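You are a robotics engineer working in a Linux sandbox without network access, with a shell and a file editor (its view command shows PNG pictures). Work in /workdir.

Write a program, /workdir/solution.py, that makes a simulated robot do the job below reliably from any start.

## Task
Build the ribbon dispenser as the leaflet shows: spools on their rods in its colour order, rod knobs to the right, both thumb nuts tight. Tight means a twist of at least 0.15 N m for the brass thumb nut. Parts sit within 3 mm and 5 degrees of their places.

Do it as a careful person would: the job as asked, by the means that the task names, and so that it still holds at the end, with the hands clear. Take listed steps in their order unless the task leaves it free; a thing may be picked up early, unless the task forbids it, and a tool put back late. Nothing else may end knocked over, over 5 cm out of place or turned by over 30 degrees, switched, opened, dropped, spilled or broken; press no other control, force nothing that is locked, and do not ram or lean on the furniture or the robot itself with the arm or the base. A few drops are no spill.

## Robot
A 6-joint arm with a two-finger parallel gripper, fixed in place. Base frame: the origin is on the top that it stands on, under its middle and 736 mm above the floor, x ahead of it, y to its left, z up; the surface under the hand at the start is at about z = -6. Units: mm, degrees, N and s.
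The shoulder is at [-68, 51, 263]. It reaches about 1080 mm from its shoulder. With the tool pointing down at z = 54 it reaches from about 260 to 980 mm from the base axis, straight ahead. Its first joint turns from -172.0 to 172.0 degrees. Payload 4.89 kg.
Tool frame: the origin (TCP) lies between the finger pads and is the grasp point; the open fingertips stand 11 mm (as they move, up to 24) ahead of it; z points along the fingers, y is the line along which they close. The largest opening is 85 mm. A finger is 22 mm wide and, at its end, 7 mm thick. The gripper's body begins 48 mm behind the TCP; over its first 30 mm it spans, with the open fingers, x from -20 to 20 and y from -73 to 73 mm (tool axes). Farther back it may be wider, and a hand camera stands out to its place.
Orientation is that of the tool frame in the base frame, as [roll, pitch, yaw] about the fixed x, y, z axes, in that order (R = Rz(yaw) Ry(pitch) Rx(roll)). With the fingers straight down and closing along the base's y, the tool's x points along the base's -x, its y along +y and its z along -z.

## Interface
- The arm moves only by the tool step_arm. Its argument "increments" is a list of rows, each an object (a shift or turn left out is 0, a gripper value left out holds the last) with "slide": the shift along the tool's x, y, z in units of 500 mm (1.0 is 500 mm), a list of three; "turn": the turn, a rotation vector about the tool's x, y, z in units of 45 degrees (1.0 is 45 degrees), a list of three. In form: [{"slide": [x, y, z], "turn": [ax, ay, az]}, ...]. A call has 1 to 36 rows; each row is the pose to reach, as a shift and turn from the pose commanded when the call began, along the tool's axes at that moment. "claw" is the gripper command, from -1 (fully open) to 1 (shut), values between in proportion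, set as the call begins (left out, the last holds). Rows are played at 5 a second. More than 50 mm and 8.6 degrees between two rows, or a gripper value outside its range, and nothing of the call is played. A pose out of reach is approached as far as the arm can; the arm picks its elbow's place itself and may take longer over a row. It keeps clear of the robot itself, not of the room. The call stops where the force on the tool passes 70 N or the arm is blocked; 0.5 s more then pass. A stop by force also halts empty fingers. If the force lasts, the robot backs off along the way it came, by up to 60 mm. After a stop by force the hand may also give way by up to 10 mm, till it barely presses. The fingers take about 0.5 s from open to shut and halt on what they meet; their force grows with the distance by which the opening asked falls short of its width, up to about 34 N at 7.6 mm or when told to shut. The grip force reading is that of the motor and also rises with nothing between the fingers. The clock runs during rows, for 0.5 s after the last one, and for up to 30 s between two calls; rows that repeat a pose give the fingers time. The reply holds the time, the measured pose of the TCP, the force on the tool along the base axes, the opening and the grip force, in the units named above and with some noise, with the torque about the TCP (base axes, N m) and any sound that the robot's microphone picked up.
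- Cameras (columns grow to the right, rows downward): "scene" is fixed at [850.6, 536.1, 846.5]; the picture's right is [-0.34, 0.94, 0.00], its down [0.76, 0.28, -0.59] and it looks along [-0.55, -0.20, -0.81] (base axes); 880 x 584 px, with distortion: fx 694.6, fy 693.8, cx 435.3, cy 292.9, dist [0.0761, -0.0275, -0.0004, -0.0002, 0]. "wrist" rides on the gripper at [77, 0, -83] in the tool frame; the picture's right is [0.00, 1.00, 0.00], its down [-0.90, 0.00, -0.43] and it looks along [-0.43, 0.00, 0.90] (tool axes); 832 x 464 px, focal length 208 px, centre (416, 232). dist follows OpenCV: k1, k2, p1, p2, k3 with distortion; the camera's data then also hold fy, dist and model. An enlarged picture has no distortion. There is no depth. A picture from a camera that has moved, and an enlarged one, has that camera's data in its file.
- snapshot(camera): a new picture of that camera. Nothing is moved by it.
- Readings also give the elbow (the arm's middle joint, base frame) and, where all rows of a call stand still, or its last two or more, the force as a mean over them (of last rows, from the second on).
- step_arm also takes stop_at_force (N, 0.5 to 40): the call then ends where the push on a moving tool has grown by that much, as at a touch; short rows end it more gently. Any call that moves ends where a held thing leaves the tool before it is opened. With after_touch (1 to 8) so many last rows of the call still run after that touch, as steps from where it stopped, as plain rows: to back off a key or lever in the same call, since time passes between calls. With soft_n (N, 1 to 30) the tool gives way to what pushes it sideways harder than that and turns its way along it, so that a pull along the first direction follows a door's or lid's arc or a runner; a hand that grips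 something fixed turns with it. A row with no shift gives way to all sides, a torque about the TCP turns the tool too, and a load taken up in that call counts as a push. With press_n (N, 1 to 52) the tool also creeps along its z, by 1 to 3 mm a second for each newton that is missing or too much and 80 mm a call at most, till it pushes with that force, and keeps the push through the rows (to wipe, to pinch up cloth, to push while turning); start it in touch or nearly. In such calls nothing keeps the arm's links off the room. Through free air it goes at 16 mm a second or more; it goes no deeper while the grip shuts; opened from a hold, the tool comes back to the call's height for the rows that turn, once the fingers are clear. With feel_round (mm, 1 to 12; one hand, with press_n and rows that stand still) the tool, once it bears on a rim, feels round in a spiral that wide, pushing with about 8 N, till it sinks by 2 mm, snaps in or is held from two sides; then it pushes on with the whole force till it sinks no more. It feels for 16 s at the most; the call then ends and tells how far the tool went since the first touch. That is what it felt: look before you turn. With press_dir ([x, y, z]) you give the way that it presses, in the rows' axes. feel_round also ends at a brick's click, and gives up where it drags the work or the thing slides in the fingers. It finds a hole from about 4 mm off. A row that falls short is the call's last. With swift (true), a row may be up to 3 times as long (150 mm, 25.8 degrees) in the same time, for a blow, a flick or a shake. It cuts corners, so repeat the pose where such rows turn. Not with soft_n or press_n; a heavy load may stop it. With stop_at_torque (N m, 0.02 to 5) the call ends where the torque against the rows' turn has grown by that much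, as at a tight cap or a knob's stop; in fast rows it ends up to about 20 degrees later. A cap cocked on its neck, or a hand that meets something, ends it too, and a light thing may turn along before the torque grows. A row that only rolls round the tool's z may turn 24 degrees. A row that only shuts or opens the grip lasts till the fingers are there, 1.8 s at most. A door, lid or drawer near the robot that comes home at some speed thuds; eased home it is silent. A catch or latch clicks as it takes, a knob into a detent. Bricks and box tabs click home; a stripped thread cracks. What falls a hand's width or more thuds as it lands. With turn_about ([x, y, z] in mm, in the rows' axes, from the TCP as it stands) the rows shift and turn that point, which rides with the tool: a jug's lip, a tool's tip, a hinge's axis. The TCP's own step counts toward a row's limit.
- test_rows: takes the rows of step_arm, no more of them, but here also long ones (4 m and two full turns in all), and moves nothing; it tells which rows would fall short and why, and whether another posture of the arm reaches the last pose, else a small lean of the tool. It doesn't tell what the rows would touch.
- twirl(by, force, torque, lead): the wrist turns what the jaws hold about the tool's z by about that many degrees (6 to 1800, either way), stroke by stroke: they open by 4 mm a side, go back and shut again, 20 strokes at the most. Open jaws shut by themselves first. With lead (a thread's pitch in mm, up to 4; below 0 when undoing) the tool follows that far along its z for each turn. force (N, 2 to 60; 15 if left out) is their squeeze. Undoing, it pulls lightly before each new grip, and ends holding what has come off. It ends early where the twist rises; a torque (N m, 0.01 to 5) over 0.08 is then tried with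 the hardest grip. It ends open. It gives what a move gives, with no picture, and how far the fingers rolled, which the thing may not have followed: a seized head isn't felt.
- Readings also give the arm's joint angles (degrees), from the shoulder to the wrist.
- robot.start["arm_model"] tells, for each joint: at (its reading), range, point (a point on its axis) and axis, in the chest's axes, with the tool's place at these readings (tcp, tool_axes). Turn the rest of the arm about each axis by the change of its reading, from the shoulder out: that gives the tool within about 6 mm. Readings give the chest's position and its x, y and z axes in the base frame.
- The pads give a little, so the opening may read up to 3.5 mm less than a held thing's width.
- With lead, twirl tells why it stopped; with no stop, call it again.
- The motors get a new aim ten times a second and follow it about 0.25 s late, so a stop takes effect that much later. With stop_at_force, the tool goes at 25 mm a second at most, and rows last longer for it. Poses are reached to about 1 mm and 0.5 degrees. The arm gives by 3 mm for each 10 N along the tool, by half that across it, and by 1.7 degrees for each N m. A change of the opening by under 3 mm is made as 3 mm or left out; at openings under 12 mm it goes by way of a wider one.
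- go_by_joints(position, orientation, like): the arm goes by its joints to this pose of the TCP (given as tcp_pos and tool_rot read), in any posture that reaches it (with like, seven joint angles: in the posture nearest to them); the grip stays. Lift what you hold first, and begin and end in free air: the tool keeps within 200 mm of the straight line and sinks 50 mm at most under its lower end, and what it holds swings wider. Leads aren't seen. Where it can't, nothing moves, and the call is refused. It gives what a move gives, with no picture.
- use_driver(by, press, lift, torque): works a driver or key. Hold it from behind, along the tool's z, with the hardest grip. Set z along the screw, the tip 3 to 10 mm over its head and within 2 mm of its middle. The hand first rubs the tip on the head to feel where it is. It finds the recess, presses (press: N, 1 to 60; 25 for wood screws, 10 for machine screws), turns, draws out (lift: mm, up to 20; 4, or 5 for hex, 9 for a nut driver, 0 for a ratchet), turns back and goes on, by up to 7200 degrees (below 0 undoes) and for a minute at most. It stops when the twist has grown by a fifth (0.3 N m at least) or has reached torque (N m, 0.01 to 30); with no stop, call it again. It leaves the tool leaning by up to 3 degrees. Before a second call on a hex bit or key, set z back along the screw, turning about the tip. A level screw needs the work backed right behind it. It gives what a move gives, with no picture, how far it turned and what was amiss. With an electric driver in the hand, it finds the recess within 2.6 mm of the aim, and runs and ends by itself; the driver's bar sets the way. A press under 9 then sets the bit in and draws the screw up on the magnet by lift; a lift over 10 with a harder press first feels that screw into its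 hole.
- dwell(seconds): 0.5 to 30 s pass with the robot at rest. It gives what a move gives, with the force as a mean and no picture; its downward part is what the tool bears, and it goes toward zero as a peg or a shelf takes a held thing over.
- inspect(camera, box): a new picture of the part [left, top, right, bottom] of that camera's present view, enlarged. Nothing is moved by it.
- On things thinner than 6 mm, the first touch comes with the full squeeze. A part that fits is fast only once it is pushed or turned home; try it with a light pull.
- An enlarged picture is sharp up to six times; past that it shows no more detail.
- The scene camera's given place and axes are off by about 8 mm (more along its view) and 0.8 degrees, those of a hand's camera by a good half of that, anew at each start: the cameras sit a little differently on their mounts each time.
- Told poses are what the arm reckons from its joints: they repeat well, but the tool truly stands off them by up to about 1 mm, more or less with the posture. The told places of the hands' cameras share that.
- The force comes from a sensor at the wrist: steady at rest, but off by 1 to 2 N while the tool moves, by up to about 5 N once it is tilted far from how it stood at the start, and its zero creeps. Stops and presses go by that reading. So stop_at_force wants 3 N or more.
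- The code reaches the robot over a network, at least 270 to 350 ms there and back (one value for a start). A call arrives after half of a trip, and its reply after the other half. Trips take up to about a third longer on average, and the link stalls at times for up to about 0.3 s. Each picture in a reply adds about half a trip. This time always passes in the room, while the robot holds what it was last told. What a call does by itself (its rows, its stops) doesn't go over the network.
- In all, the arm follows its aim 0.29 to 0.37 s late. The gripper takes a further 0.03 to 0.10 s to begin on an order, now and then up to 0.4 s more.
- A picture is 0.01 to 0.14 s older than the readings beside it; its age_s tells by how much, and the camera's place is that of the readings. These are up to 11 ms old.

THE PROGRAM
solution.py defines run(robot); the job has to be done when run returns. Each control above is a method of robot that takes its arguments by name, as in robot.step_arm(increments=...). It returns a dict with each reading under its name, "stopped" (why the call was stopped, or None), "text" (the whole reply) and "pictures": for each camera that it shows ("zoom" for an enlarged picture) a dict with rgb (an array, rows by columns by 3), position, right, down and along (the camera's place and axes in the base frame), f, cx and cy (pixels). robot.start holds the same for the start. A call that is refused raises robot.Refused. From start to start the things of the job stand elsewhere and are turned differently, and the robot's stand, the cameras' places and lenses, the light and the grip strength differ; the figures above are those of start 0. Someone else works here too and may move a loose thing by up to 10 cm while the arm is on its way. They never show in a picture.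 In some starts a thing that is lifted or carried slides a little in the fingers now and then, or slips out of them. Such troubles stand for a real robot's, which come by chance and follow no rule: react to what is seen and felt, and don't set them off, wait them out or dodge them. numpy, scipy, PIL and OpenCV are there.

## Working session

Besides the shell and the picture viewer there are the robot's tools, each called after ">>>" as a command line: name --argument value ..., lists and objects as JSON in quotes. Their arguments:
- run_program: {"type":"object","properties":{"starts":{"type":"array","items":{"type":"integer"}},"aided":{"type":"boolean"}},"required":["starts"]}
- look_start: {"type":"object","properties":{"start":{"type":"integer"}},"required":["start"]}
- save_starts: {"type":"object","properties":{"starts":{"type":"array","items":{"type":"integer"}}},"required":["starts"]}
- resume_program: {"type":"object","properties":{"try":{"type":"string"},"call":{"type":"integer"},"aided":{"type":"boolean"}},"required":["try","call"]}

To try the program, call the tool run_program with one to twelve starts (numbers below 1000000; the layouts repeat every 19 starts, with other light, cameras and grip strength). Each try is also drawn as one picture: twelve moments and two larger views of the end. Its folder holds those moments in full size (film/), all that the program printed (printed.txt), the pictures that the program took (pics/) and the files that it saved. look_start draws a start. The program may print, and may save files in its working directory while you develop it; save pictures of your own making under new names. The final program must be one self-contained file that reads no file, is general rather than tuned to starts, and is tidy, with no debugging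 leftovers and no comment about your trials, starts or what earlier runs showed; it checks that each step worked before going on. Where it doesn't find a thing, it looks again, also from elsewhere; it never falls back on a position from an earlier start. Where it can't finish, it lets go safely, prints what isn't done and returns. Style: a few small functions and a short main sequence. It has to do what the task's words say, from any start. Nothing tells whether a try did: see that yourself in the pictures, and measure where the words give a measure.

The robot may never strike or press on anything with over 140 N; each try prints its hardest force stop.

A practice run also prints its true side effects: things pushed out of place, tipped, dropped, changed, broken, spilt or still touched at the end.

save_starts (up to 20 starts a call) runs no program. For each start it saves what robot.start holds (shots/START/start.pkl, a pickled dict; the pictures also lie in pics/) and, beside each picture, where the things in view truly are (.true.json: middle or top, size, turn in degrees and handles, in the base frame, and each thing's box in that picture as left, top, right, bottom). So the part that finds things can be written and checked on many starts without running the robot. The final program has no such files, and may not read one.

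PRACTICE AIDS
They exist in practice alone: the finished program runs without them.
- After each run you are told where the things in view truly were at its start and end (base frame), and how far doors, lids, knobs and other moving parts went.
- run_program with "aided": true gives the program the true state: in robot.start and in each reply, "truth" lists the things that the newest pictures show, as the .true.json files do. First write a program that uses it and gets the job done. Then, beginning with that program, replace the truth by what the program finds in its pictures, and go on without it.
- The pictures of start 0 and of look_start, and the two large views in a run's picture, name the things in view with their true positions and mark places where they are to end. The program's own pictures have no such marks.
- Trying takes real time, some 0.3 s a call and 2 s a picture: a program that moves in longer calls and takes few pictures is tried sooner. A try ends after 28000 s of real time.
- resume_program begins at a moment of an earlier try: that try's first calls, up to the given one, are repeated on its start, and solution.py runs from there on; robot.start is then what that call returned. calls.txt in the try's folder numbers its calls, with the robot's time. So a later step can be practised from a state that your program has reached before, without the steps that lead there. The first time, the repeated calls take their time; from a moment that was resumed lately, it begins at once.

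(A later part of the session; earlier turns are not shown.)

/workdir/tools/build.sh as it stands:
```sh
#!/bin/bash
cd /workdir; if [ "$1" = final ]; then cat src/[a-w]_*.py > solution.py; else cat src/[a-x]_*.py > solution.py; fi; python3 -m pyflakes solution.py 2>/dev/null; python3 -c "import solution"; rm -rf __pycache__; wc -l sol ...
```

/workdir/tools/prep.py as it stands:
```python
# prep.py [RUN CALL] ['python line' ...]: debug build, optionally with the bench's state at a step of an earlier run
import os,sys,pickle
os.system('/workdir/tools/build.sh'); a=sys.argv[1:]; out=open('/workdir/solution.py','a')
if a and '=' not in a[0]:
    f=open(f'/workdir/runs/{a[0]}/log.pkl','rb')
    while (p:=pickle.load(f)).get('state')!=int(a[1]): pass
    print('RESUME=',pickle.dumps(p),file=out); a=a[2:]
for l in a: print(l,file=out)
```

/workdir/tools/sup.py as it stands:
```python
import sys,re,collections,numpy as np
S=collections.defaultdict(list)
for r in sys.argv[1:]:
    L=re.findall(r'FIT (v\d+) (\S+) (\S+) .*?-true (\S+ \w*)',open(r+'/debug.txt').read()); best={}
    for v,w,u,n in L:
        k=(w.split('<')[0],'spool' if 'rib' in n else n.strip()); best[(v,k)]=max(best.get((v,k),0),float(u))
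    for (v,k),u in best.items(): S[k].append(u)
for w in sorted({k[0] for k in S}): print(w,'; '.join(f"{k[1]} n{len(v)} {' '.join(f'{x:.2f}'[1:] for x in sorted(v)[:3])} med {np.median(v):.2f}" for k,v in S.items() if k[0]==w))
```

```bash
cd /workdir; python3 tools/ev.py runs/032_*; grep -n "PICK\|PRINT" runs/032_*/debug.txt | cut -c1-150; python3 tools/sup.py runs/032_*
```

```text
032_start1 pan -0.4/0.6 pan -0.7/0.8 rod 0.3/0.9 rod -0.8/1.0 pin 1.6/1.7 red -0.7/0.9 yel -2.2/2.3 tea 1.9/2.2 pur 0.4/0.7 blu -0.5/0.9 bar -0.1/0.5 nut 0.1/0.8 nut -0.4/0.8  rods 0.9,-0.5,-1.0 1.2,-1.7,-0.7 1.9,-0.5,0.0 1.5,-1.4,-0.3->[-1.0, -0.4] spools [1.9, -0.4, 1.4, -1.4] | tight 0.34 0.33 | min misfit 0.52 | feel 1
032_start3 pan -0.7/0.8 pan 0.4/0.7 rod 0.5/0.9 rod -0.7/0.7 pin 0.8/1.0 red -0.7/0.8 yel -2.2/2.2 tea 1.0/1.7 pur -0.5/1.3 blu -1.0/1.4 bar -0.7/0.8 nut -0.6/1.1 nut -0.7/1.0  rods 0.8,-1.7,-0.6 0.7,-2.,-0.5 0.3,-1.3,-0.2 0.6,-2.,-0.7->[-0.2, -2.0] spools [0.2, -1.5, 0.6, -2.0] | tight 0.30 0.36 | min misfit 0.59 | feel 0
runs/032_start1/debug.txt:19:  PICK panel grip 0 [-145.1   59.2   61. ] [317.8  -0.    0.    0. ]
runs/032_start1/debug.txt:38:  PICK panel grip 0 [-200.3   59.4   61. ] [317.9  -0.    0.    0. ]
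runs/032_start1/debug.txt:58:  PICK teal grip 1 [-174.3 -139.1   25.9] [185.8  -4.6  44.8   0. ]
runs/032_start1/debug.txt:72:  PICK teal grip 0 [-140.  -150.    40.5] [137.8   0.   -0.    0. ]
runs/032_start1/debug.txt:93:  PICK purple grip 1 [147.  -74.4  25.8] [226.8 -32.8  30.8   0. ]
runs/032_start1/debug.txt:110:  PICK purple grip 0 [  20.  -150.    40.5] [272.8  -0.    0.    0. ]
runs/032_start1/debug.txt:131:  PICK blue grip 1 [-140.1  -62.3   26. ] [134.2  32.3  31.4   0. ]
runs/032_start1/debug.txt:145:  PICK blue grip 0 [-140.   -50.    40.5] [182.8   0.    0.    0. ]
runs/032_start1/debug.txt:175:  PICK rod grip 0 [144.  -12.   31.1] [135.6  14.   14.3   0. ]
runs/032_start1/debug.txt:212:  PICK pink grip 1 [-224.9  -65.6   25.7] [182.8  -2.2  44.9   0. ]
runs/032_start1/debug.txt:226:  PICK pink grip 0 [-140.   -50.    40.5] [182.8   0.    0.    0. ]
runs/032_start1/debug.txt:250:  PICK red grip 1 [240.6 -77.9  25.6] [187.3  -5.7  44.6   0. ]
runs/032_start1/debug.txt:266:  PICK red grip 0 [180.  -70.   40.5] [272.8  -0.    0.    0. ]
runs/032_start1/debug.txt:289:  PICK yellow grip 1 [ 139.9 -164.    25.6] [180.1  -0.   45.    0. ]
runs/032_start1/debug.txt:292:PRINT yellow spool: the part is not where it was.
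runs/032_start1/debug.txt:302:  PICK yellow grip 1 [ 235.1 -155.7   25.3] [179.4   0.5  45.    0. ]
runs/032_start1/debug.txt:316:  PICK yellow grip 0 [ 220.  -150.    40.5] [182.8   0.    0.    0. ]
runs/032_start1/debug.txt:338:  PICK rod grip 0 [205.1 -12.2  31.1] [138.   13.4  14.9   0. ]
runs/032_start1/debug.txt:376:  PICK bar grip 0 [254.9  56.3  37.5] [317.7  -0.    0.    0. ]
runs/032_start1/debug.txt:400:  PICK nut grip 0 [  61.7 -133.5   29.7] [360.  -0.   0.  -0.]
runs/032_start1/debug.txt:466:  PICK nut grip 0 [ -70.3 -155.8   29.7] [360.  -0.   0.  -0.]
runs/032_start1/debug.txt:553:PRINT The dispenser is built.
runs/032_start3/debug.txt:19:  PICK panel grip 0 [-144.7   60.7   61. ] [272.9  -0.    0.    0. ]
runs/032_start3/debug.txt:40:  PICK panel grip 0 [-199.6   60.4   61. ] [272.9  -0.    0.    0. ]
runs/032_start3/debug.txt:60:  PICK teal grip 1 [-132.6 -181.2   25.9] [142.2  27.6  35.6   0. ]
runs/032_start3/debug.txt:74:  PICK teal grip 0 [ -80.  -150.    40.5] [227.9   0.    0.    0. ]
runs/032_start3/debug.txt:102:  PICK purple grip 1 [140.9 -81.7  25.8] [100.5  44.2   8.2   0. ]
runs/032_start3/debug.txt:116:  PICK purple grip 0 [160.  -70.   40.5] [47.9 -0.   0.   0. ]
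runs/032_start3/debug.txt:138:  PICK blue grip 1 [-146.8  -48.3   25.8] [135.6  31.5  32.1   0. ]
runs/032_start3/debug.txt:153:  PICK blue grip 0 [-140.  -150.    40.5] [92.9  0.  -0.   0. ]
runs/032_start3/debug.txt:177:  PICK rod grip 0 [144.5 -13.7  31.1] [92.9 20.   1.   0. ]
runs/032_start3/debug.txt:212:  PICK pink grip 1 [-225.6  -64.1   25.6] [136.4  31.   32.6   0. ]
runs/032_start3/debug.txt:226:  PICK pink grip 0 [-140.  -150.    40.5] [92.9  0.  -0.   0. ]
runs/032_start3/debug.txt:251:  PICK red grip 1 [240.1 -79.8  25.8] [141.   28.3  35.    0. ]
runs/032_start3/debug.txt:265:  PICK red grip 0 [ 240.  -110.    40.5] [182.9   0.    0.    0. ]
runs/032_start3/debug.txt:286:  PICK yellow grip 1 [ 139.  -165.2   25.8] [135.5  31.6  32.1   0. ]
runs/032_start3/debug.txt:300:  PICK yellow grip 0 [ 140.  -150.    40.5] [182.9   0.    0.    0. ]
runs/032_start3/debug.txt:326:  PICK rod grip 0 [199.7 -13.6  31.1] [92.9 20.   1.   0. ]
runs/032_start3/debug.txt:366:  PICK bar grip 0 [255.3  54.6  37.5] [272.9  -0.    0.    0. ]
runs/032_start3/debug.txt:388:  PICK nut grip 0 [  54.6 -118.9   29.7] [290.  -0.   0.   0.]
runs/032_start3/debug.txt:458:  PICK nut grip 0 [ -35.3 -138.8   29.7] [310.  -0.   0.   0.]
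runs/032_start3/debug.txt:552:PRINT The dispenser is built.
hover_over green side n4 .81 .82 .87 med 0.84; spool n28 .91 .95 .95 med 0.99; spool rod n5 .75 .77 .79 med 0.79; brass thum n5 .17 .88 .89 med 0.89; guide bar n2 .95 .00 med 0.97
look_at_base dispenser n36 .70 .77 .79 med 0.89
look_at_held green side n4 .86 .88 .89 med 0.89; spool n24 .96 .97 .97 med 0.99; spool rod n4 .80 .90 .95 med 0.93; guide bar n4 .94 .95 .95 med 0.95; brass thum n4 .77 .83 .85 med 0.84
misfit green side n8 .80 .80 .81 med 0.85; spool n40 .59 .59 .72 med 0.90; spool rod n16 .52 .63 .65 med 0.75; guide bar n4 .89 .90 .91 med 0.91; brass thum n8 .72 .82 .84 med 0.86
pick green side n4 .66 .66 .67 med 0.67; spool n24 .93 .96 .96 med 0.99; spool rod n4 .77 .78 .81 med 0.80; guide bar n2 .86 .94 med 0.90; brass thum n4 .86 .90 .90 med 0.90
```

View /workdir/runs/032_start3/film.png

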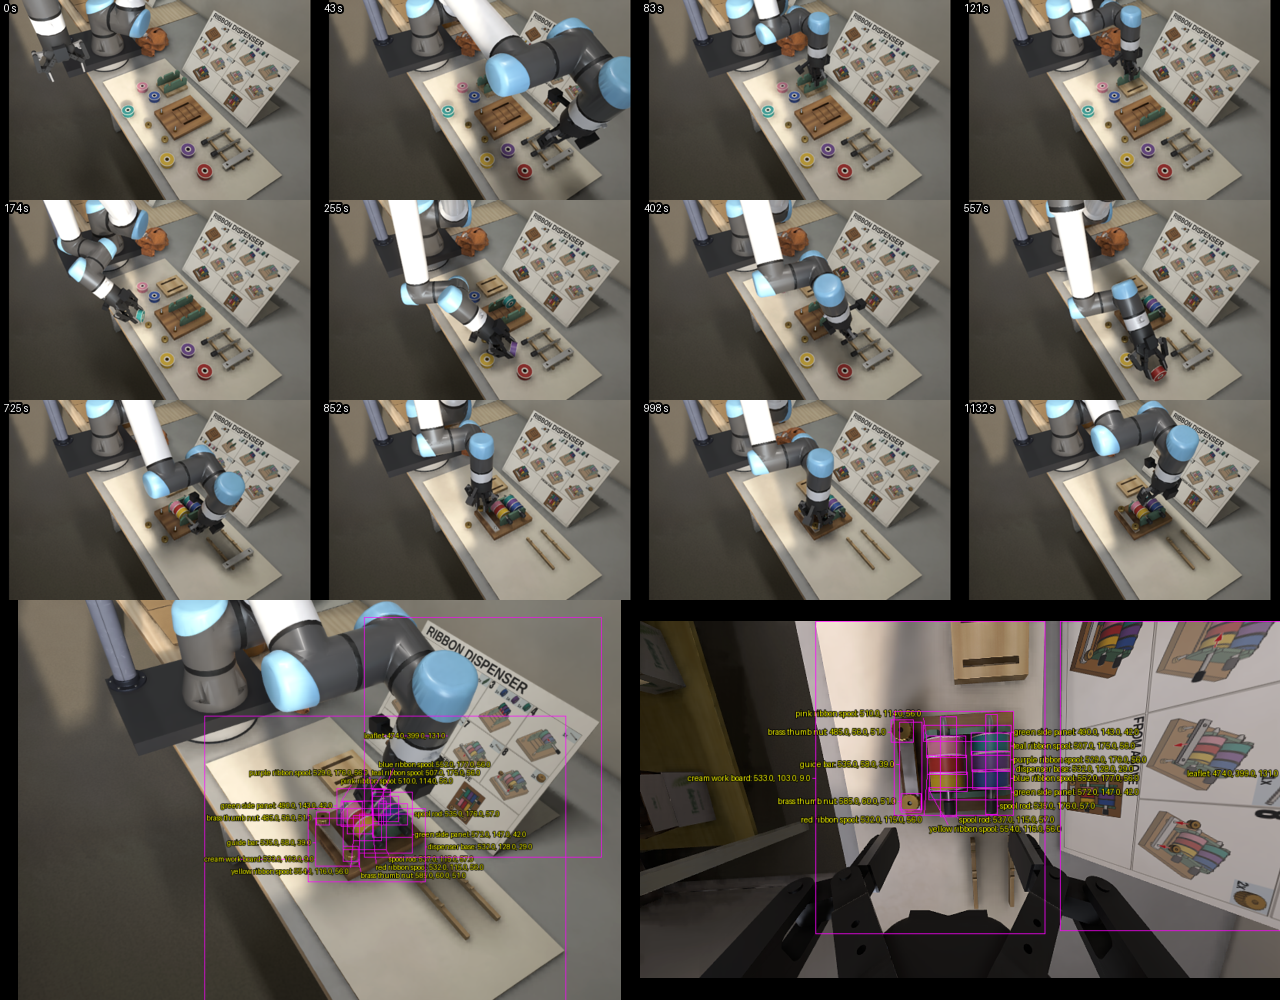

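```bash
cd /workdir && cp -r src /tmp/src_v2c && python3 tools/prep.py "CHANCE=dict(panel=.8,spool=.45,rod=.9,bar=.9,nut=.8)" "MAXDROPS=1"
```

```text
1525 solution.py
```

>>> run_program --starts '[0,4,6,10]' --aided true

```text
start 0: the program ran to its end; ended at 2221 s after 1061 calls; force stops 0; side effects: none; picture: runs/033_start0/film.png
truly, at the start (base frame, mm): green side panel middle [134.0, 359.0, 32.0], turned 42.0 degrees; green side panel middle [174.0, 396.0, 32.0], turned 42.0 degrees; spool rod middle [394.0, 585.0, 17.0], turned -138.0 degrees; spool rod middle [434.0, 622.0, 17.0], turned -138.0 degrees; pink ribbon spool middle [192.0, 251.0, 11.0], turned 42.0 degrees; red ribbon spool middle [546.0, 553.0, 11.0], turned 42.0 degrees; yellow ribbon spool middle [529.0, 423.0, 11.0], turned 42.0 degrees; teal ribbon spool middle [338.0, 204.0, 11.0], turned -118.0 degrees; purple ribbon spool middle [476.0, 489.0, 11.0], turned 42.0 degrees; blue ribbon spool middle [255.0, 315.0, 11.0], turned 42.0 degrees; guide bar middle [473.0, 663.0, 17.0], turned 132.0 degrees; brass thumb nut middle [358.0, 281.0, 8.0], turned 78.0 degrees; brass thumb nut middle [398.0, 350.0, 8.0], turned -116.0 degrees; leaflet middle [100.0, 621.0, 127.0], turned 38.0 degrees; dispenser base middle [322.0, 450.0, 25.0], turned 42.0 degrees; cream work board middle [339.0, 432.0, 5.0], turned 42.0 degrees
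truly, at the end (base frame, mm): green side panel middle [280.0, 435.0, 38.0], turned 42.0 degrees; green side panel middle [340.0, 490.0, 38.0], turned 42.0 degrees; spool rod middle [374.0, 592.0, 7.0], turned 103.0 degrees; spool rod middle [293.0, 488.0, 53.0], turned -48.0 degrees; pink ribbon spool middle [312.0, 423.0, 47.0], turned 132.0 degrees; red ribbon spool middle [330.0, 438.0, 48.0], turned 133.0 degrees; yellow ribbon spool middle [346.0, 455.0, 48.0], turned -47.0 degrees; teal ribbon spool middle [273.0, 470.0, 51.0], turned -48.0 degrees; purple ribbon spool middle [289.0, 485.0, 51.0], turned 132.0 degrees; blue ribbon spool middle [305.0, 500.0, 51.0], turned 133.0 degrees; guide bar middle [473.0, 663.0, 17.0], turned 132.0 degrees; brass thumb nut middle [358.0, 281.0, 8.0], turned 78.0 degrees; brass thumb nut middle [398.0, 350.0, 8.0], turned -116.0 degrees; dispenser base middle [322.0, 450.0, 25.0], turned 42.0 degrees; cream work board middle [339.0, 432.0, 5.0], turned 42.0 degrees; leaflet middle [54.0, 560.0, 127.0], turned 37.0 degrees
blue spool: the part is not where it was.
rod of the teal spool's row: the part is not in the fingers.
pink spool: a move was stopped (stopped in row 12: the held thing left the tool; the commanded pose is now the measured one).
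rod of the pink spool's row: there is no room for the hand.
rod of the pink spool's row: the part is not in the fingers.
rod of the pink spool's row: the part is not to be found.
rod of the pink spool's row: the part is not to be found.
rod of the pink spool's row: the part is not to be found.
rod of the pink spool's row: the part is not in the fingers.
rod of the pink spool's row: the part is not where it was.
rod of the pink spool's row: there is no room for the hand.
Not done: rod of the pink spool's row, guide bar, left nut, right nut

start 4: the program ran to its end; ended at 291 s after 122 calls; force stops 0; side effects: none; picture: runs/033_start4/film.png
truly, at the start (base frame, mm): green side panel middle [55.0, 375.0, 31.0], turned 52.0 degrees; green side panel middle [89.0, 418.0, 31.0], turned 52.0 degrees; spool rod middle [276.0, 639.0, 16.0], turned -128.0 degrees; spool rod middle [310.0, 683.0, 16.0], turned -128.0 degrees; pink ribbon spool middle [131.0, 277.0, 11.0], turned 52.0 degrees; red ribbon spool middle [431.0, 632.0, 11.0], turned 52.0 degrees; yellow ribbon spool middle [421.0, 475.0, 11.0], turned 63.0 degrees; teal ribbon spool middle [285.0, 259.0, 11.0], turned -129.0 degrees; purple ribbon spool middle [372.0, 558.0, 11.0], turned 52.0 degrees; blue ribbon spool middle [205.0, 320.0, 11.0], turned -41.0 degrees; guide bar middle [341.0, 729.0, 16.0], turned 142.0 degrees; brass thumb nut middle [309.0, 328.0, 7.0], turned -55.0 degrees; brass thumb nut middle [315.0, 389.0, 7.0], turned 172.0 degrees; cream work board middle [246.0, 479.0, 5.0], turned 52.0 degrees; dispenser base middle [226.0, 495.0, 25.0], turned 52.0 degrees
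truly, at the end (base frame, mm): green side panel middle [55.0, 375.0, 31.0], turned 52.0 degrees; green side panel middle [108.0, 426.0, 20.0], turned 137.0 degrees; spool rod middle [276.0, 639.0, 16.0], turned -128.0 degrees; spool rod middle [310.0, 683.0, 16.0], turned -128.0 degrees; pink ribbon spool middle [131.0, 277.0, 11.0], turned 52.0 degrees; red ribbon spool middle [431.0, 632.0, 11.0], turned 52.0 degrees; yellow ribbon spool middle [421.0, 475.0, 11.0], turned 63.0 degrees; teal ribbon spool middle [285.0, 259.0, 11.0], turned -129.0 degrees; purple ribbon spool middle [372.0, 558.0, 11.0], turned 52.0 degrees; blue ribbon spool middle [205.0, 320.0, 11.0], turned -41.0 degrees; guide bar middle [341.0, 729.0, 16.0], turned 142.0 degrees; brass thumb nut middle [309.0, 328.0, 7.0], turned -55.0 degrees; brass thumb nut middle [315.0, 389.0, 7.0], turned 172.0 degrees; dispenser base middle [226.0, 495.0, 25.0], turned 52.0 degrees; cream work board middle [246.0, 479.0, 5.0], turned 52.0 degrees; leaflet middle [-64.0, 556.0, 126.0], turned 54.0 degrees
right panel: there is no room for the hand.
right panel: there is no room for the hand.
right panel: there is no room for the hand.
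right panel: there is no room for the hand.
right panel: there is no room for the hand.
right panel: there is no room for the hand.
right panel: there is no room for the hand.
Not done: right panel, left panel, teal spool, purple spool, blue spool, rod of the teal spool's row, pink spool, red spool, yellow spool, rod of the pink spool's row, guide bar, left nut, right nut

start 6: the program ran to its end; ended at 1478 s after 720 calls; force stops 0; side effects: none; picture: runs/033_start6/film.png
truly, at the start (base frame, mm): green side panel middle [79.0, 370.0, 33.0], turned 52.0 degrees; green side panel middle [113.0, 413.0, 33.0], turned 52.0 degrees; spool rod middle [299.0, 635.0, 18.0], turned -128.0 degrees; spool rod middle [333.0, 678.0, 18.0], turned -128.0 degrees; pink ribbon spool middle [155.0, 272.0, 13.0], turned 52.0 degrees; red ribbon spool middle [462.0, 607.0, 13.0], turned -65.0 degrees; yellow ribbon spool middle [459.0, 497.0, 13.0], turned 52.0 degrees; teal ribbon spool middle [294.0, 243.0, 13.0], turned -167.0 degrees; purple ribbon spool middle [396.0, 554.0, 13.0], turned 52.0 degrees; blue ribbon spool middle [233.0, 316.0, 13.0], turned 165.0 degrees; guide bar middle [365.0, 724.0, 18.0], turned 142.0 degrees; brass thumb nut middle [346.0, 370.0, 9.0], turned 52.0 degrees; brass thumb nut middle [390.0, 425.0, 9.0], turned 52.0 degrees; dispenser base middle [250.0, 490.0, 27.0], turned 52.0 degrees; cream work board middle [270.0, 475.0, 7.0], turned 52.0 degrees
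truly, at the end (base frame, mm): green side panel middle [213.0, 471.0, 39.0], turned 52.0 degrees; green side panel middle [264.0, 534.0, 39.0], turned 51.0 degrees; spool rod middle [217.0, 524.0, 54.0], turned -39.0 degrees; spool rod middle [273.0, 498.0, 54.0], turned -38.0 degrees; pink ribbon spool middle [247.0, 464.0, 53.0], turned 142.0 degrees; red ribbon spool middle [260.0, 481.0, 53.0], turned -38.0 degrees; yellow ribbon spool middle [273.0, 498.0, 53.0], turned 142.0 degrees; teal ribbon spool middle [200.0, 503.0, 53.0], turned -39.0 degrees; purple ribbon spool middle [214.0, 521.0, 53.0], turned 141.0 degrees; blue ribbon spool middle [228.0, 538.0, 53.0], turned 141.0 degrees; guide bar middle [367.0, 726.0, 18.0], turned 142.0 degrees; brass thumb nut middle [348.0, 371.0, 9.0], turned 52.0 degrees; brass thumb nut middle [391.0, 426.0, 9.0], turned 52.0 degrees; dispenser base middle [252.0, 492.0, 27.0], turned 52.0 degrees; cream work board middle [272.0, 477.0, 7.0], turned 52.0 degrees; leaflet middle [28.0, 670.0, 128.0], turned 55.0 degrees
rod of the teal spool's row: the part is not in the fingers.
rod of the teal spool's row: a move was stopped (stopped in row 11: the force on the tool changed by as much as was asked; the commanded pose now lies on the row's line, as far along as the tool got).
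rod of the pink spool's row: the part is not in the fingers.
rod of the pink spool's row: the part is not where it was.
rod of the pink spool's row: the part is not where it was.
rod of the pink spool's row: the part sits amiss in the fingers.
rod of the pink spool's row: the part is not where it was.
rod of the pink spool's row: the part sits amiss in the fingers.
rod of the pink spool's row: the part sits amiss in the fingers.
rod of the pink spool's row: the part is not where it was.
Not done: yellow spool, rod of the pink spool's row, guide bar, left nut, right nut

start 10: the program ran to its end; ended at 1841 s after 860 calls; force stops 0; side effects: none; picture: runs/033_start10/film.png
truly, at the start (base frame, mm): green side panel middle [328.0, 201.0, 34.0], turned 5.0 degrees; green side panel middle [383.0, 206.0, 34.0], turned 5.0 degrees; spool rod middle [672.0, 223.0, 19.0], turned -175.0 degrees; spool rod middle [727.0, 227.0, 19.0], turned -175.0 degrees; pink ribbon spool middle [309.0, 79.0, 13.0], turned 5.0 degrees; red ribbon spool middle [773.0, 105.0, 13.0], turned 5.0 degrees; yellow ribbon spool middle [653.0, 11.0, 13.0], turned 159.0 degrees; teal ribbon spool middle [420.0, -55.0, 12.0], turned -9.0 degrees; purple ribbon spool middle [679.0, 97.0, 13.0], turned 5.0 degrees; blue ribbon spool middle [398.0, 92.0, 13.0], turned 5.0 degrees; guide bar middle [782.0, 236.0, 19.0], turned 95.0 degrees; brass thumb nut middle [467.0, 24.0, 10.0], turned -123.0 degrees; brass thumb nut middle [571.0, 42.0, 10.0], turned -106.0 degrees; leaflet middle [567.0, 455.0, 129.0], turned 4.0 degrees; dispenser base middle [533.0, 159.0, 27.0], turned 5.0 degrees; cream work board middle [535.0, 134.0, 7.0], turned 5.0 degrees
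truly, at the end (base frame, mm): green side panel middle [490.0, 178.0, 40.0], turned 5.0 degrees; green side panel middle [571.0, 184.0, 40.0], turned 5.0 degrees; spool rod middle [534.0, 211.0, 55.0], turned -86.0 degrees; spool rod middle [538.0, 151.0, 55.0], turned 95.0 degrees; pink ribbon spool middle [511.0, 149.0, 54.0], turned 95.0 degrees; red ribbon spool middle [533.0, 151.0, 54.0], turned 95.0 degrees; yellow ribbon spool middle [555.0, 152.0, 54.0], turned -85.0 degrees; teal ribbon spool middle [506.0, 209.0, 54.0], turned 95.0 degrees; purple ribbon spool middle [528.0, 211.0, 54.0], turned -85.0 degrees; blue ribbon spool middle [550.0, 212.0, 54.0], turned 95.0 degrees; guide bar middle [538.0, 94.0, 37.0], turned 5.0 degrees; brass thumb nut middle [588.0, 98.0, 49.0], turned -123.0 degrees; brass thumb nut middle [488.0, 90.0, 49.0], turned -96.0 degrees; dispenser base middle [532.0, 164.0, 27.0], turned 5.0 degrees; cream work board middle [534.0, 135.0, 7.0], turned 5.0 degrees; leaflet middle [567.0, 455.0, 129.0], turned 4.0 degrees
rod of the teal spool's row: the rod catches.
pink spool: a move was stopped (stopped in row 14: the held thing left the tool; the commanded pose is now the measured one).
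rod of the pink spool's row: the rod catches.
guide bar: a move was stopped (stopped in row 8: the held thing left the tool; the commanded pose is now the measured one).
The dispenser is built.
```

```bash
cd /workdir; for r in 0 4 6 10; do echo "== $r"; grep -n "INJECT\|PRINT\|EXAMINE\|PICK.*\(rod\|panel\|bar\|nut\)" runs/033_start$r/debug.txt | cut -c1-170 | head -50; done
```

```text
== 0
19:  PICK panel grip 0 [-144.4   60.3   61. ] [312.6  -0.    0.    0. ]
27:INJECT panel [-87.6  46.7  55.7]
29:PRINT right panel: a move was stopped (None).
37:  EXAMINE v12 panel [-46.  41.  28.] h89 [0.  1.  0.1] true [-200.   60.   32.]t0 [-46.  41.  28.]t85
38:  PICK panel grip 2 [-48.2  35.4  46.7] [133.2  36.7  26.7   0. ]
52:  PICK panel grip 1 [  32.7 -137.3   80. ] [ 87.5 -45.    1.9   0. ]
72:  PICK panel grip 0 [-199.7   60.4   61. ] [312.6  -0.    0.    0. ]
80:INJECT panel [-173.4   53.5   56.6]
82:PRINT left panel: a move was stopped (None).
90:  EXAMINE v26 panel [-143.   53.   20.] h90 [-0.  1. -0.] true [-142.   54.   20.]t90 [41. 17. 38.]t0
91:  PICK panel grip 2 [-142.4   47.8   39.1] [132.   32.5  30.2   0. ]
107:  PICK panel grip 1 [-127.3 -142.7   80. ] [357.5   1.9  45.    0. ]
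207:PRINT blue spool: the part is not where it was.
215:  EXAMINE v57 blue [-187. -127.   11.] h-37 [0. 0. 1.] true [-187. -127.   11.]t0
252:  PICK rod grip 0 [144.2 -13.2  31.1] [129.6  15.4  12.7   0. ]
260:INJECT rod [121.9  61.4  46.5]
262:PRINT rod of the teal spool's row: a move was stopped (None).
270:  EXAMINE v71 rod None true [138.  73.   7.]t92 [200.  50.  17.]t90
273:  EXAMINE v73 rod [136.  75.  17.] h145 [-0.  0.  1.] true [138.  73.   7.]t92 [200.  50.  17.]t90
275:  PICK rod grip 4 [106.7  95.6  36. ] [187.5   0.3  -2.1   0. ]
282:PRINT rod of the teal spool's row: the part is not in the fingers.
291:  EXAMINE v78 rod [200.  50.  17.] h90 [ 0. -0.  1.] true [135.  70.   7.]t92 [200.  50.  17.]t90
293:  PICK rod grip 0 [199.9 -14.4  29.1] [132.7  15.9  14.6   0. ]
373:PRINT pink spool: a move was stopped (stopped in row 12: the held thing left the tool; the commanded pose is now the measured one).
381:  EXAMINE v102 pink [-105.  -40.   11.] h14 [0. 0. 1.] true [-104.  -40.   11.]t180
520:PRINT rod of the pink spool's row: there is no room for the hand.
532:  PICK rod grip 4 [109.4  90.6  37.1] [184.1   0.    0.    0. ]
540:PRINT rod of the pink spool's row: the part is not in the fingers.
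548:  EXAMINE v145 rod None true [135.  70.   7.]t92 [ 5. 48. 53.]t90
551:  EXAMINE v147 rod None true [135.  70.   7.]t92 [ 5. 48. 53.]t90
556:  EXAMINE v150 rod None true [135.  70.   7.]t92 [ 5. 48. 53.]t90
561:  EXAMINE v153 rod None true [135.  70.   7.]t92 [ 5. 48. 53.]t90
566:  EXAMINE v156 rod None true [135.  70.   7.]t92 [ 5. 48. 53.]t90
570:  EXAMINE v158 rod None true [135.  70.   7.]t92 [ 5. 48. 53.]t90
577:  EXAMINE v161 rod None true [135.  70.   7.]t92 [ 5. 48. 53.]t90
584:  EXAMINE v164 rod None true [135.  70.   7.]t92 [ 5. 48. 53.]t90
589:  EXAMINE v167 rod None true [135.  70.   7.]t92 [ 5. 48. 53.]t90
594:  EXAMINE v170 rod None true [135.  70.   7.]t92 [ 5. 48. 53.]t90
599:  EXAMINE v173 rod None true [135.  70.   7.]t92 [ 5. 48. 53.]t90
600:PRINT rod of the pink spool's row: the part is not to be found.
608:  EXAMINE v176 rod None true [135.  70.   7.]t92 [ 5. 48. 53.]t90
611:  EXAMINE v178 rod None true [135.  70.   7.]t92 [ 5. 48. 53.]t90
616:  EXAMINE v181 rod None true [135.  70.   7.]t92 [ 5. 48. 53.]t90
621:  EXAMINE v184 rod None true [135.  70.   7.]t92 [ 5. 48. 53.]t90
626:  EXAMINE v187 rod None true [135.  70.   7.]t92 [ 5. 48. 53.]t90
630:  EXAMINE v189 rod None true [135.  70.   7.]t92 [ 5. 48. 53.]t90
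637:  EXAMINE v192 rod None true [135.  70.   7.]t92 [ 5. 48. 53.]t90
644:  EXAMINE v195 rod None true [135.  70.   7.]t92 [ 5. 48. 53.]t90
649:  EXAMINE v198 rod None true [135.  70.   7.]t92 [ 5. 48. 53.]t90
654:  EXAMINE v201 rod None true [135.  70.   7.]t92 [ 5. 48. 53.]t90
== 4
19:  PICK panel grip 0 [-144.9   60.1   61. ] [321.8  -0.    0.    0. ]
27:INJECT panel [-102.3   50.    57.9]
29:PRINT right panel: a move was stopped (None).
37:  EXAMINE v12 panel [-127.   50.   20.] h-89 [ 0.  1. -0.] true [-199.   60.   32.]t0 [-127.   50.   21.]t90
38:PRINT right panel: there is no room for the hand.
46:  EXAMINE v15 panel [-127.   50.   19.] h-89 [-0.  1. -0.] true [-199.   60.   32.]t0 [-127.   50.   21.]t90
47:PRINT right panel: there is no room for the hand.
55:  EXAMINE v18 panel [-127.   50.   19.] h-89 [-0.  1. -0.] true [-199.   60.   32.]t0 [-127.   50.   21.]t90
56:PRINT right panel: there is no room for the hand.
64:  EXAMINE v21 panel [-127.   50.   20.] h-89 [-0.  1. -0.] true [-199.   60.   32.]t0 [-127.   50.   21.]t90
65:PRINT right panel: there is no room for the hand.
73:  EXAMINE v24 panel [-127.   50.   20.] h-89 [-0.  1. -0.] true [-199.   60.   32.]t0 [-127.   50.   21.]t90
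74:PRINT right panel: there is no room for the hand.
82:  EXAMINE v27 panel [-127.   50.   20.] h-89 [-0.  1. -0.] true [-199.   60.   32.]t0 [-127.   50.   21.]t90
83:PRINT right panel: there is no room for the hand.
91:  EXAMINE v30 panel [-127.   50.   19.] h-89 [-0.  1. -0.] true [-199.   60.   32.]t0 [-127.   50.   21.]t90
92:PRINT right panel: there is no room for the hand.
96:PRINT Not done: right panel, left panel, teal spool, purple spool, blue spool, rod of the teal spool's row, pink spool, red spool, yellow spool, rod of the pink spool'
== 6
19:  PICK panel grip 0 [-145.1   60.    61. ] [321.8  -0.    0.    0. ]
27:INJECT panel [-145.    60.1   55. ]
29:PRINT right panel: a move was stopped (None).
37:  EXAMINE v12 panel [-145.   60.   31.] h90 [0. 0. 1.] true [-200.   60.   32.]t0 [-145.   60.   32.]t0
38:  PICK panel grip 0 [-144.9   60.2   60.1] [322.2  -0.2   0.3   0. ]
58:  PICK panel grip 0 [-200.2   59.9   61. ] [321.8  -0.    0.    0. ]
66:INJECT panel [-146.7   45.7   57.1]
68:PRINT left panel: a move was stopped (None).
76:  EXAMINE v23 panel None true [-137.   51.   41.]t14 [43. 17. 38.]t0
81:  EXAMINE v26 panel [-132.   52.   39.] h91 [-0.1  0.   1. ] true [-137.   51.   41.]t14 [43. 17. 38.]t0
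82:  PICK panel grip 0 [-132.1   56.    68.6] [323.3  -5.   -6.5  -0. ]
110:INJECT teal [-142.8 -155.6   41.1]
112:PRINT teal spool: a move was stopped (None).
120:  EXAMINE v37 teal [-139. -152.   26.] h95 [-1.  0.  0.] true [-139. -152.   26.]t90
167:INJECT purple [117.2 -75.7  51.6]
169:PRINT purple spool: a move was stopped (None).
177:  EXAMINE v51 purple [132. -69.  27.] h-68 [-1.  0.  0.] true [132. -69.  27.]t90
208:INJECT blue [-140.1  -68.    41.1]
210:PRINT blue spool: a move was stopped (None).
218:  EXAMINE v62 blue [-121.  -84.   11.] h95 [0. 0. 1.] true [-121.  -84.   12.]t0
256:  PICK rod grip 0 [147.2 -14.2  31.1] [141.4  12.5  15.6   0. ]
273:INJECT rod [88.7 47.1 61.9]
275:PRINT rod of the teal spool's row: the part is not in the fingers.
283:  EXAMINE v78 rod [88. 50. 16.] h177 [0.1 0.  1. ] true [92. 47. 34.]t66 [202.  50.  17.]t90
288:  PICK rod grip 2 [90.8 49.7 35.5] [229.   -6.2   5.4   0. ]
293:PRINT rod of the teal spool's row: a move was stopped (stopped in row 11: the force on the tool changed by as much as was asked; the commanded pose now lies on the ro
301:  EXAMINE v85 rod [89. 47. 26.] h180 [0.3 0.  1. ] true [92. 47. 34.]t66 [202.  50.  17.]t90
302:  PICK rod grip 2 [94.6 47.3 45.3] [231.7 -13.3  10.5   0. ]
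316:  PICK rod grip 1 [164.9 -45.1  28.5] [276.8 -18.1  -2.2  -0. ]
378:INJECT pink [-211.6  -58.    26.5]
380:PRINT pink spool: a move was stopped (None).
388:  EXAMINE v108 pink [-209.  -61.   11.] h-34 [0. 0. 1.] true [-209.  -61.   12.]t0
447:INJECT red [ 162.6 -123.2   49.8]
449:PRINT red spool: a move was stopped (None).
457:  EXAMINE v125 red [ 162. -108.   26.] h172 [-1.  0.  0.] true [ 163. -108.   26.]t90
518:  PICK rod grip 0 [201.9 -14.1  31.1] [138.6  13.2  15.    0. ]
543:INJECT rod [ 21.1 -13.4  54.2]
545:PRINT rod of the pink spool's row: the part is not in the fingers.
553:  EXAMINE v148 rod [ 21. -14.  58.] h180 [-0. -0.  1.] true [ 6. 47. 53.]t90 [ 21. -14.  53.]t90
554:  PICK rod grip 0 [ 85.4 -13.7  73.6] [231.7 -14.4  11.4   0. ]
557:PRINT rod of the pink spool's row: the part is not where it was.
565:  EXAMINE v152 rod [ 22. -14.  58.] h-180 [-0. -0.  1.] true [ 6. 47. 53.]t90 [ 21. -14.  53.]t90
566:  PICK rod grip 0 [ 85.9 -13.8  72.9] [231.8 -15.1  11.9   0. ]
569:PRINT rod of the pink spool's row: the part is not where it was.
577:  EXAMINE v156 rod [ 24. -14.  45.] h-180 [ 0. -0.  1.] true [ 6. 47. 53.]t90 [ 21. -14.  53.]t90
578:  PICK rod grip 0 [ 88.1 -13.5  58.8] [231.9 -16.2  12.7   0. ]
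585:PRINT rod of the pink spool's row: the part sits amiss in the fingers.
593:  EXAMINE v161 rod [ 22. -13.  58.] h-180 [-0. -0.  1.] true [ 6. 47. 53.]t90 [ 20. -13.  53.]t90
594:  PICK rod grip 1 [ 85.5 -13.2  77.5] [232.  -15.4  12.1   0. ]
597:PRINT rod of the pink spool's row: the part is not where it was.
== 10
19:  PICK panel grip 0 [-144.8   59.9   61. ] [274.9  -0.    0.    0. ]
38:  PICK panel grip 0 [-200.1   60.    61. ] [275.1  -0.    0.    0. ]
50:INJECT panel [-40.2  16.6  57.4]
52:PRINT left panel: a move was stopped (None).
60:  EXAMINE v20 panel [-41.  17.  36.] h90 [-0.  0.  1.] true [-40.  17.  38.]t0 [41. 16. 38.]t0
61:  PICK panel grip 0 [-40.4  16.9  65.9] [275.1  -0.1   0.4   0. ]
88:INJECT teal [-131.  -203.7   21.8]
90:PRINT teal spool: a move was stopped (None).
98:  EXAMINE v31 teal [-131. -204.   10.] h-88 [-0.2  0.   1. ] true [-131. -204.   10.]t11
142:INJECT purple [105.3 -93.3  49.4]
144:PRINT purple spool: a move was stopped (None).
152:  EXAMINE v45 purple [111. -88.  11.] h-35 [0. 0. 1.] true [111. -88.  11.]t0
225:  PICK rod grip 0 [144.2 -13.1  31.1] [94.7 19.9  1.6  0. ]
233:INJECT rod [127.2  62.6  46.6]
235:PRINT rod of the teal spool's row: a move was stopped (None).
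243:  EXAMINE v68 rod [128.  61.  15.] h120 [-0.2 -0.   1. ] true [128.  60.  16.]t101 [200.  50.  17.]t90
245:  PICK rod grip 1 [157.8   9.8  46.7] [125.5   7.3   5.2   0. ]
287:PRINT rod of the teal spool's row: the rod catches.
300:  EXAMINE v77 rod [127.  61.  15.] h120 [-0.2  0.   1. ] true [127.  60.  16.]t101 [200.  50.  17.]t90
302:  PICK rod grip 1 [157.3   9.7  46. ] [125.4   7.6   5.4   0. ]
378:PRINT pink spool: a move was stopped (stopped in row 14: the held thing left the tool; the commanded pose is now the measured one).
386:  EXAMINE v96 pink [ -31. -116.   26.] h-3 [-1.  0.  0.] true [ -31. -116.   26.]t90
485:  PICK rod grip 0 [198.8 -12.6  31.1] [92.  20.   0.7  0. ]
493:INJECT rod [170.1  45.3  50.7]
495:PRINT rod of the pink spool's row: a move was stopped (None).
503:  EXAMINE v126 rod [159.  33.  22.] h120 [ 0.1 -0.   1. ] true [ 5. 52. 53.]t90 [158.  32.  17.]t90
505:  PICK rod grip 0 [191.4 -23.5  30.4] [124.6  20.4  14.1   0. ]
535:PRINT rod of the pink spool's row: the rod catches.
548:  EXAMINE v135 rod [159.  33.  16.] h120 [-0. -0.  1.] true [11. 52. 53.]t90 [159.  32.  17.]t90
550:  PICK rod grip 0 [190.7 -23.   30.7] [124.6  16.3  11.2   0. ]
592:  PICK bar grip 0 [254.4  55.3  37.5] [275.  -0.   0.   0.]
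600:INJECT bar [154.1 -80.5  36.7]
602:PRINT guide bar: a move was stopped (None).
610:  EXAMINE v151 bar [153. -79.   4.] h21 [0. 0. 1.] true [152. -79.   5.]t0
611:  PICK bar grip 0 [152.5 -79.3  25.1] [205.8   0.6  -0.2   0. ]
619:PRINT guide bar: a move was stopped (stopped in row 8: the held thing left the tool; the commanded pose is now the measured one).
627:  EXAMINE v156 bar [ 137. -105.    4.] h10 [0. 0. 1.] true [ 137. -106.    5.]t0
628:  PICK bar grip 0 [ 137.1 -105.7   24.6] [195.2   1.3   0.2   0. ]
650:  PICK nut grip 0 [  27.9 -119.4   29.7] [290.  -0.   0.   0.]
720:  PICK nut grip 0 [ -77.1 -128.9   29.7] [300.  -0.   0.   0.]
827:PRINT The dispenser is built.
```

```bash
cd /workdir && sed -n 29,47p runs/033_start4/debug.txt | cut -c1-200; sed -n 243,290p runs/033_start10/debug.txt | cut -c1-170; cat tools/dev.py; cat tools/fits.py
```

```text
PRINT right panel: a move was stopped (None).
    #37 t84 grip<release [-74.   43.8  92. ] F [-0.1 -0.3 -0.2] Tz 0.02 op 20.7 
    #38 t86 release<let_go [-73.9  43.2 151.9] F [-0.2 -0.1  0.4] Tz -0.01 op 20.7 
STEP fit_panel 40.5 0 call 38
    #40 t92 travel<look_down [ 16.1  61.3 241.4] F [ 0.  -0.9 -0.6] Tz -0.05 op 84.7 
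  SURVEY v11 nut[ -28 -135] nut[ -79 -168] blue[-150  -90] panel[-200   60]
    #43 t99 travel<look_down [-27.5  52.8 173.6] F [ 0.3 -0.5  0.6] Tz 0.01 op 84.7 
    #46 t102 travel<look_down [ 27.2  63.8 144.7] F [ 1.2 -0.7  0.5] Tz -0.07 op 84.7 
  EXAMINE v12 panel [-127.   50.   20.] h-89 [ 0.  1. -0.] true [-199.   60.   32.]t0 [-127.   50.   21.]t90
PRINT right panel: there is no room for the hand.
    #49 t114 grip<release [ 27.2  63.8 144.7] F [ 1.3 -0.6  0.5] Tz -0.05 op 84.7 
    #50 t117 release<let_go [ 56.7  69.4 196.5] F [ 0.8 -1.  -0.3] Tz -0.1 op 84.7 
STEP fit_panel 40.5 0 call 50
    #52 t120 travel<look_down [-38.2  71.8 241.1] F [ 0.5 -0.3 -0.4] Tz -0.02 op 84.7 
  SURVEY v14 teal[-147 -191] pink[-230  -60] blue[-149  -91] panel[-199   60]
    #55 t127 travel<look_down [-80.9  61.3 174.2] F [ 0.2 -0.5  0.6] Tz -0.01 op 84.7 
    #58 t130 travel<look_down [-26.7  74.3 144.7] F [ 1.1 -0.4  0.1] Tz -0.04 op 84.7 
  EXAMINE v15 panel [-127.   50.   19.] h-89 [-0.  1. -0.] true [-199.   60.   32.]t0 [-127.   50.   21.]t90
PRINT right panel: there is no room for the hand.
  EXAMINE v68 rod [128.  61.  15.] h120 [-0.2 -0.   1. ] true [128.  60.  16.]t101 [200.  50.  17.]t90
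  FIT v70 misfit<confirm 0.93 [22.7 47.6 48.3] d [-0.  -0.7 -0.1  0.  -0.3 -0. ] -true blue ribbo [0.9 0.7 0.5] tilt 90
  PICK rod grip 1 [157.8   9.8  46.7] [125.5   7.3   5.2   0. ]
    #266 t597 travel<hover_over [157.5   9.5 101.5] F [-1.7 -0.4  0.5] Tz -0.03 op 28.1 
  FIT v71 hover_over<pick 0.91 [127.5  60.8  14.8] d [ 0.1  0.3 -0.5 -0.   0.  -0.1] -true spool rod [-0.9  1.1 -0.9] tilt 101
    #268 t600 pick<pick [157.7   9.6  96.1] F [-2.5 -1.8  0.6] Tz -0.06 op 28.1 
    #269 t603 move_exactly<pick [157.7   9.3  46.2] F [-1.5  0.   0.1] Tz -0.02 op 28.1 
    #270 t605 grip<pick [157.7   9.2  46.2] F [-1.4 -0.2  0.2] Tz -0.01 op 16.8 
  FIT v72 pick<pick 0.82 [127.3  60.9  15.4] d [ 0.   0.1  0.6 -0.  -0.3 -0.1] -true spool rod [-1.   1.2 -0.3] tilt 100
    #273 t610 carry<fit_rod [180.8  47.5 110.8] F [-0.5 -0.5 -0.5] Tz -0.01 op 16.8 
  FIT v73 look_at_held<carry 0.85 [123.5  47.5  75.1] d [ 0.  0. -0.  0.  0.  0.] -true spool rod [-0.7  0.5 -1.6] tilt 105
  FIT v73 look_at_held<carry 0.92 [124.1  47.5  75.1] d [-0.6  0.  -0.  -0.  -0.1  0. ] -true spool rod [-0.1  0.6 -1.7] tilt 105
  FIT v74 look_at_base<fit_rod 0.85 [ 0.1 -0.2 24.9] d [-0.1 -0.  -0.1  0.   0.   0.2] -true dispenser  [-0.5  0.3  0.1] tilt 0
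    #276 t614 feed<thread [171.7  48.1 109.4] F [-1.3 -0.3  0. ] Tz -0.01 op 16.8 
    #277 t616 feed<thread [160.3  47.7 104.8] F [-1.1 -0.   0.5] Tz 0.01 op 16.8 
    #278 t618 feed<thread [154.5  47.7 103.6] F [-0.7 -0.8  0.3] Tz -0.02 op 16.8 
    #279 t620 feed<thread [149.1  47.7 104.1] F [-0.   0.7 -0.9] Tz 0.02 op 16.8 
    #280 t622 feed<thread [148.5  47.6  91.5] F [-1. -0.  0.] Tz 0.0 op 16.8 
    #281 t625 feed<thread [138.9  47.3  88. ] F [-0.6 -0.7 -0.5] Tz -0.01 op 16.8 
    #282 t627 feed<thread [133.5  47.4  84.6] F [ 0.8 -0.8 -0.1] Tz -0.01 op 16.8 STOP
    #283 t629 feed<thread [148.6  47.8  93.3] F [-0.8 -0.5 -1. ] Tz 0.0 op 16.8 
    #284 t632 feed<thread [138.7  47.9  89.3] F [-0.5 -0.4  0.1] Tz -0.01 op 16.8 
    #285 t634 feed<thread [133.2  47.3  85. ] F [ 2.1 -0.7  0.3] Tz -0.05 op 16.8 
    #286 t635 feed<thread [132.9  47.3  85.3] F [ 0.6 -0.4 -0.2] Tz -0.04 op 16.8 STOP
    #287 t637 feed<thread [138.6  47.3  86.6] F [-1.1  0.3  0.4] Tz 0.0 op 16.8 
    #288 t639 feed<thread [133.4  47.5  82.7] F [ 1.5 -0.4  0.7] Tz -0.06 op 16.8 
    #289 t641 feed<thread [132.8  47.6  82.8] F [ 0.6 -0.5 -0.4] Tz -0.02 op 16.8 STOP
    #290 t643 feed<thread [139.1  48.9  87.1] F [-0.7 -0.5 -0.1] Tz 0.01 op 16.8 
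    #291 t645 feed<thread [133.2  48.7  83.1] F [ 1.3 -0.2  0.5] Tz 0.01 op 16.8 
    #292 t646 feed<thread [132.7  48.4  83.3] F [ 1.  -0.2 -0.1] Tz -0.03 op 16.8 STOP
    #293 t648 feed<thread [139.1  47.1  87.8] F [-1.4 -0.5 -0.7] Tz -0.03 op 16.8 
    #294 t650 feed<thread [133.1  46.8  83.9] F [0.7 0.7 0.1] Tz -0.14 op 16.8 
    #295 t652 feed<thread [132.8  46.6  83.4] F [ 0.2  0.8 -0.1] Tz -0.02 op 16.8 STOP
    #296 t654 feed<thread [138.8  47.4  90.1] F [-1.4 -1.1 -0.8] Tz -0.03 op 16.8 
    #297 t656 feed<thread [132.9  47.3  86.3] F [ 0.6 -0.4 -0.3] Tz -0.02 op 16.8 
    #298 t658 feed<thread [132.5  47.4  86.4] F [ 0.9 -0.2 -0.1] Tz 0.0 op 16.8 STOP
    #299 t660 feed<thread [138.9  47.3  85.5] F [-0.9 -0.  -0.8] Tz -0.02 op 16.8 
    #300 t662 feed<thread [133.2  47.6  81. ] F [ 0.8 -0.3  0.7] Tz 0.02 op 16.8 STOP
    #301 t664 feed<thread [138.5  47.4  87.9] F [-0.7 -0.1 -0.9] Tz -0.03 op 16.8 
    #302 t667 feed<thread [148.3  47.7  92.1] F [-0.9  0.2 -0.2] Tz 0.02 op 16.8 
    #303 t669 feed<thread [148.6  47.9 103.8] F [-0.7 -0.7  0.2] Tz -0.02 op 16.8 
    #304 t671 feed<thread [154.2  47.6 103.8] F [-0.6 -0.1  0.9] Tz 0.0 op 16.8 
    #305 t673 feed<thread [161.   47.7 105.4] F [-1.3 -0.1  0.1] Tz 0.01 op 16.8 
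    #306 t675 feed<thread [171.6  47.7 108.8] F [-1.7 -0.1 -0.4] Tz 0.02 op 16.8 
PRINT rod of the teal spool's row: the rod catches.
    #308 t680 carry<put_down [157.1  10.3  67.2] F [-1.3  0.  -0.9] Tz -0.01 op 16.8 
  FIT v75 look_at_held<carry 0.82 [126.9  61.4  36. ] d [ 0.   0.1  0.  -0.   0.  -0. ] -true spool rod [-0.5  0.6 -3.7] tilt 98
  FIT v75 look_at_held<carry 0.97 [126.7  61.6  38.3] d [-1.   0.   0.  -0.   2.4  0. ] -true spool rod [-0.7  0.8 -1.4] tilt 98
import glob,json,pickle,time,sys,os
for f in sorted(glob.glob('/workdir/src/[a-w]_*.py')): exec(compile(open(f).read(),f,'exec'))
np.set_printoptions(suppress=True,precision=2,linewidth=170)
def overlay(view,items,img=None):
    im=view.rgb.copy() if img is None else img
    if img is None: im[view.clear==0]=im[view.clear==0]//2+np.uint8([60,0,60])
    for shape,pose in items:
        rows=view.facing(shape,pose)
        if not len(rows): continue
        px,_=view.draw(rows,pose); ok=view.match(rows,pose,0.7)[2]
        for p,o in zip(px,ok): cv2.circle(im,tuple(np.int32(p*16)),16,(0,255,0) if o else (255,0,0),-1,cv2.LINE_AA,4)
    return im
def mont(ims,cols,path='/tmp/m.png',sc=1.0):
    ims=[cv2.resize(i,None,fx=sc,fy=sc,interpolation=cv2.INTER_AREA) for i in ims]
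    h=max(i.shape[0] for i in ims); w=max(i.shape[1] for i in ims)
    M=np.zeros((h*((len(ims)+cols-1)//cols),w*cols,3),np.uint8)
    for j,i in enumerate(ims): M[j//cols*h:j//cols*h+i.shape[0],j%cols*w:j%cols*w+i.shape[1]]=i
    cv2.imwrite(path,M[...,::-1])
def true_frame(s):
    th=[x for c in ('scene','wrist') for x in json.load(open(f'/workdir/shots/{s}/pics/000_{c}.true.json'))['things']]
    bar=[x for x in th if 'guide bar' in x['name']][0]; pan=[x for x in th if 'panel' in x['name']][0]
    return shift(*bar['centre'][:2],bar['foot_top_z'][0]-12)@turn(z=pan['yaw'])@shift(-255,-55,0)
def load(run):
    out=[]; f=open(f'/workdir/runs/{run}/log.pkl','rb')
    while True:
        try: out.append(pickle.load(f))
        except EOFError: return out
def mkview(p,mount=None):
    p=dict(p); p['rgb']=cv2.imdecode(p['rgb'],1)
    v=View(p,p['mount'] if mount is None else mount); v.hide(apply(p['tool'],s) for s in finger_solids(p['opening'])); v.tool=p['tool']
    return v
# fits.py run view[,view..] [cols] [crop]: overlays of the logged fits
exec(open('/workdir/tools/dev.py').read())
ims=[]
args=sys.argv[1:]; cols=3; crop=150; sc=1.0; raw=False
for a in list(args):
    if '=' in a: exec(a); args.remove(a)
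for run,nums in zip(args[::2],args[1::2]):
    L=load(run); P=[p for p in L if 'rgb' in p]; F=[p for p in L if 'fit' in p]
    for n in map(int,nums.split(',')):
        v=mkview(P[n]); fs=[f for f in F if f['fit']==n]
        if raw or not fs: ims.append(v.rgb[:,crop:832-crop]); continue
        for f in fs:
            v.screens=f['screens']; im=overlay(v,[(np.float64(f['shape']),f['pose'])])[:,crop:832-crop].copy()
            cv2.putText(im,f"{run} v{n} {f['who'][:14]}",(4,16),0,0.5,(255,255,0),1); ims.append(im)
mont(ims,cols,sc=sc)
```

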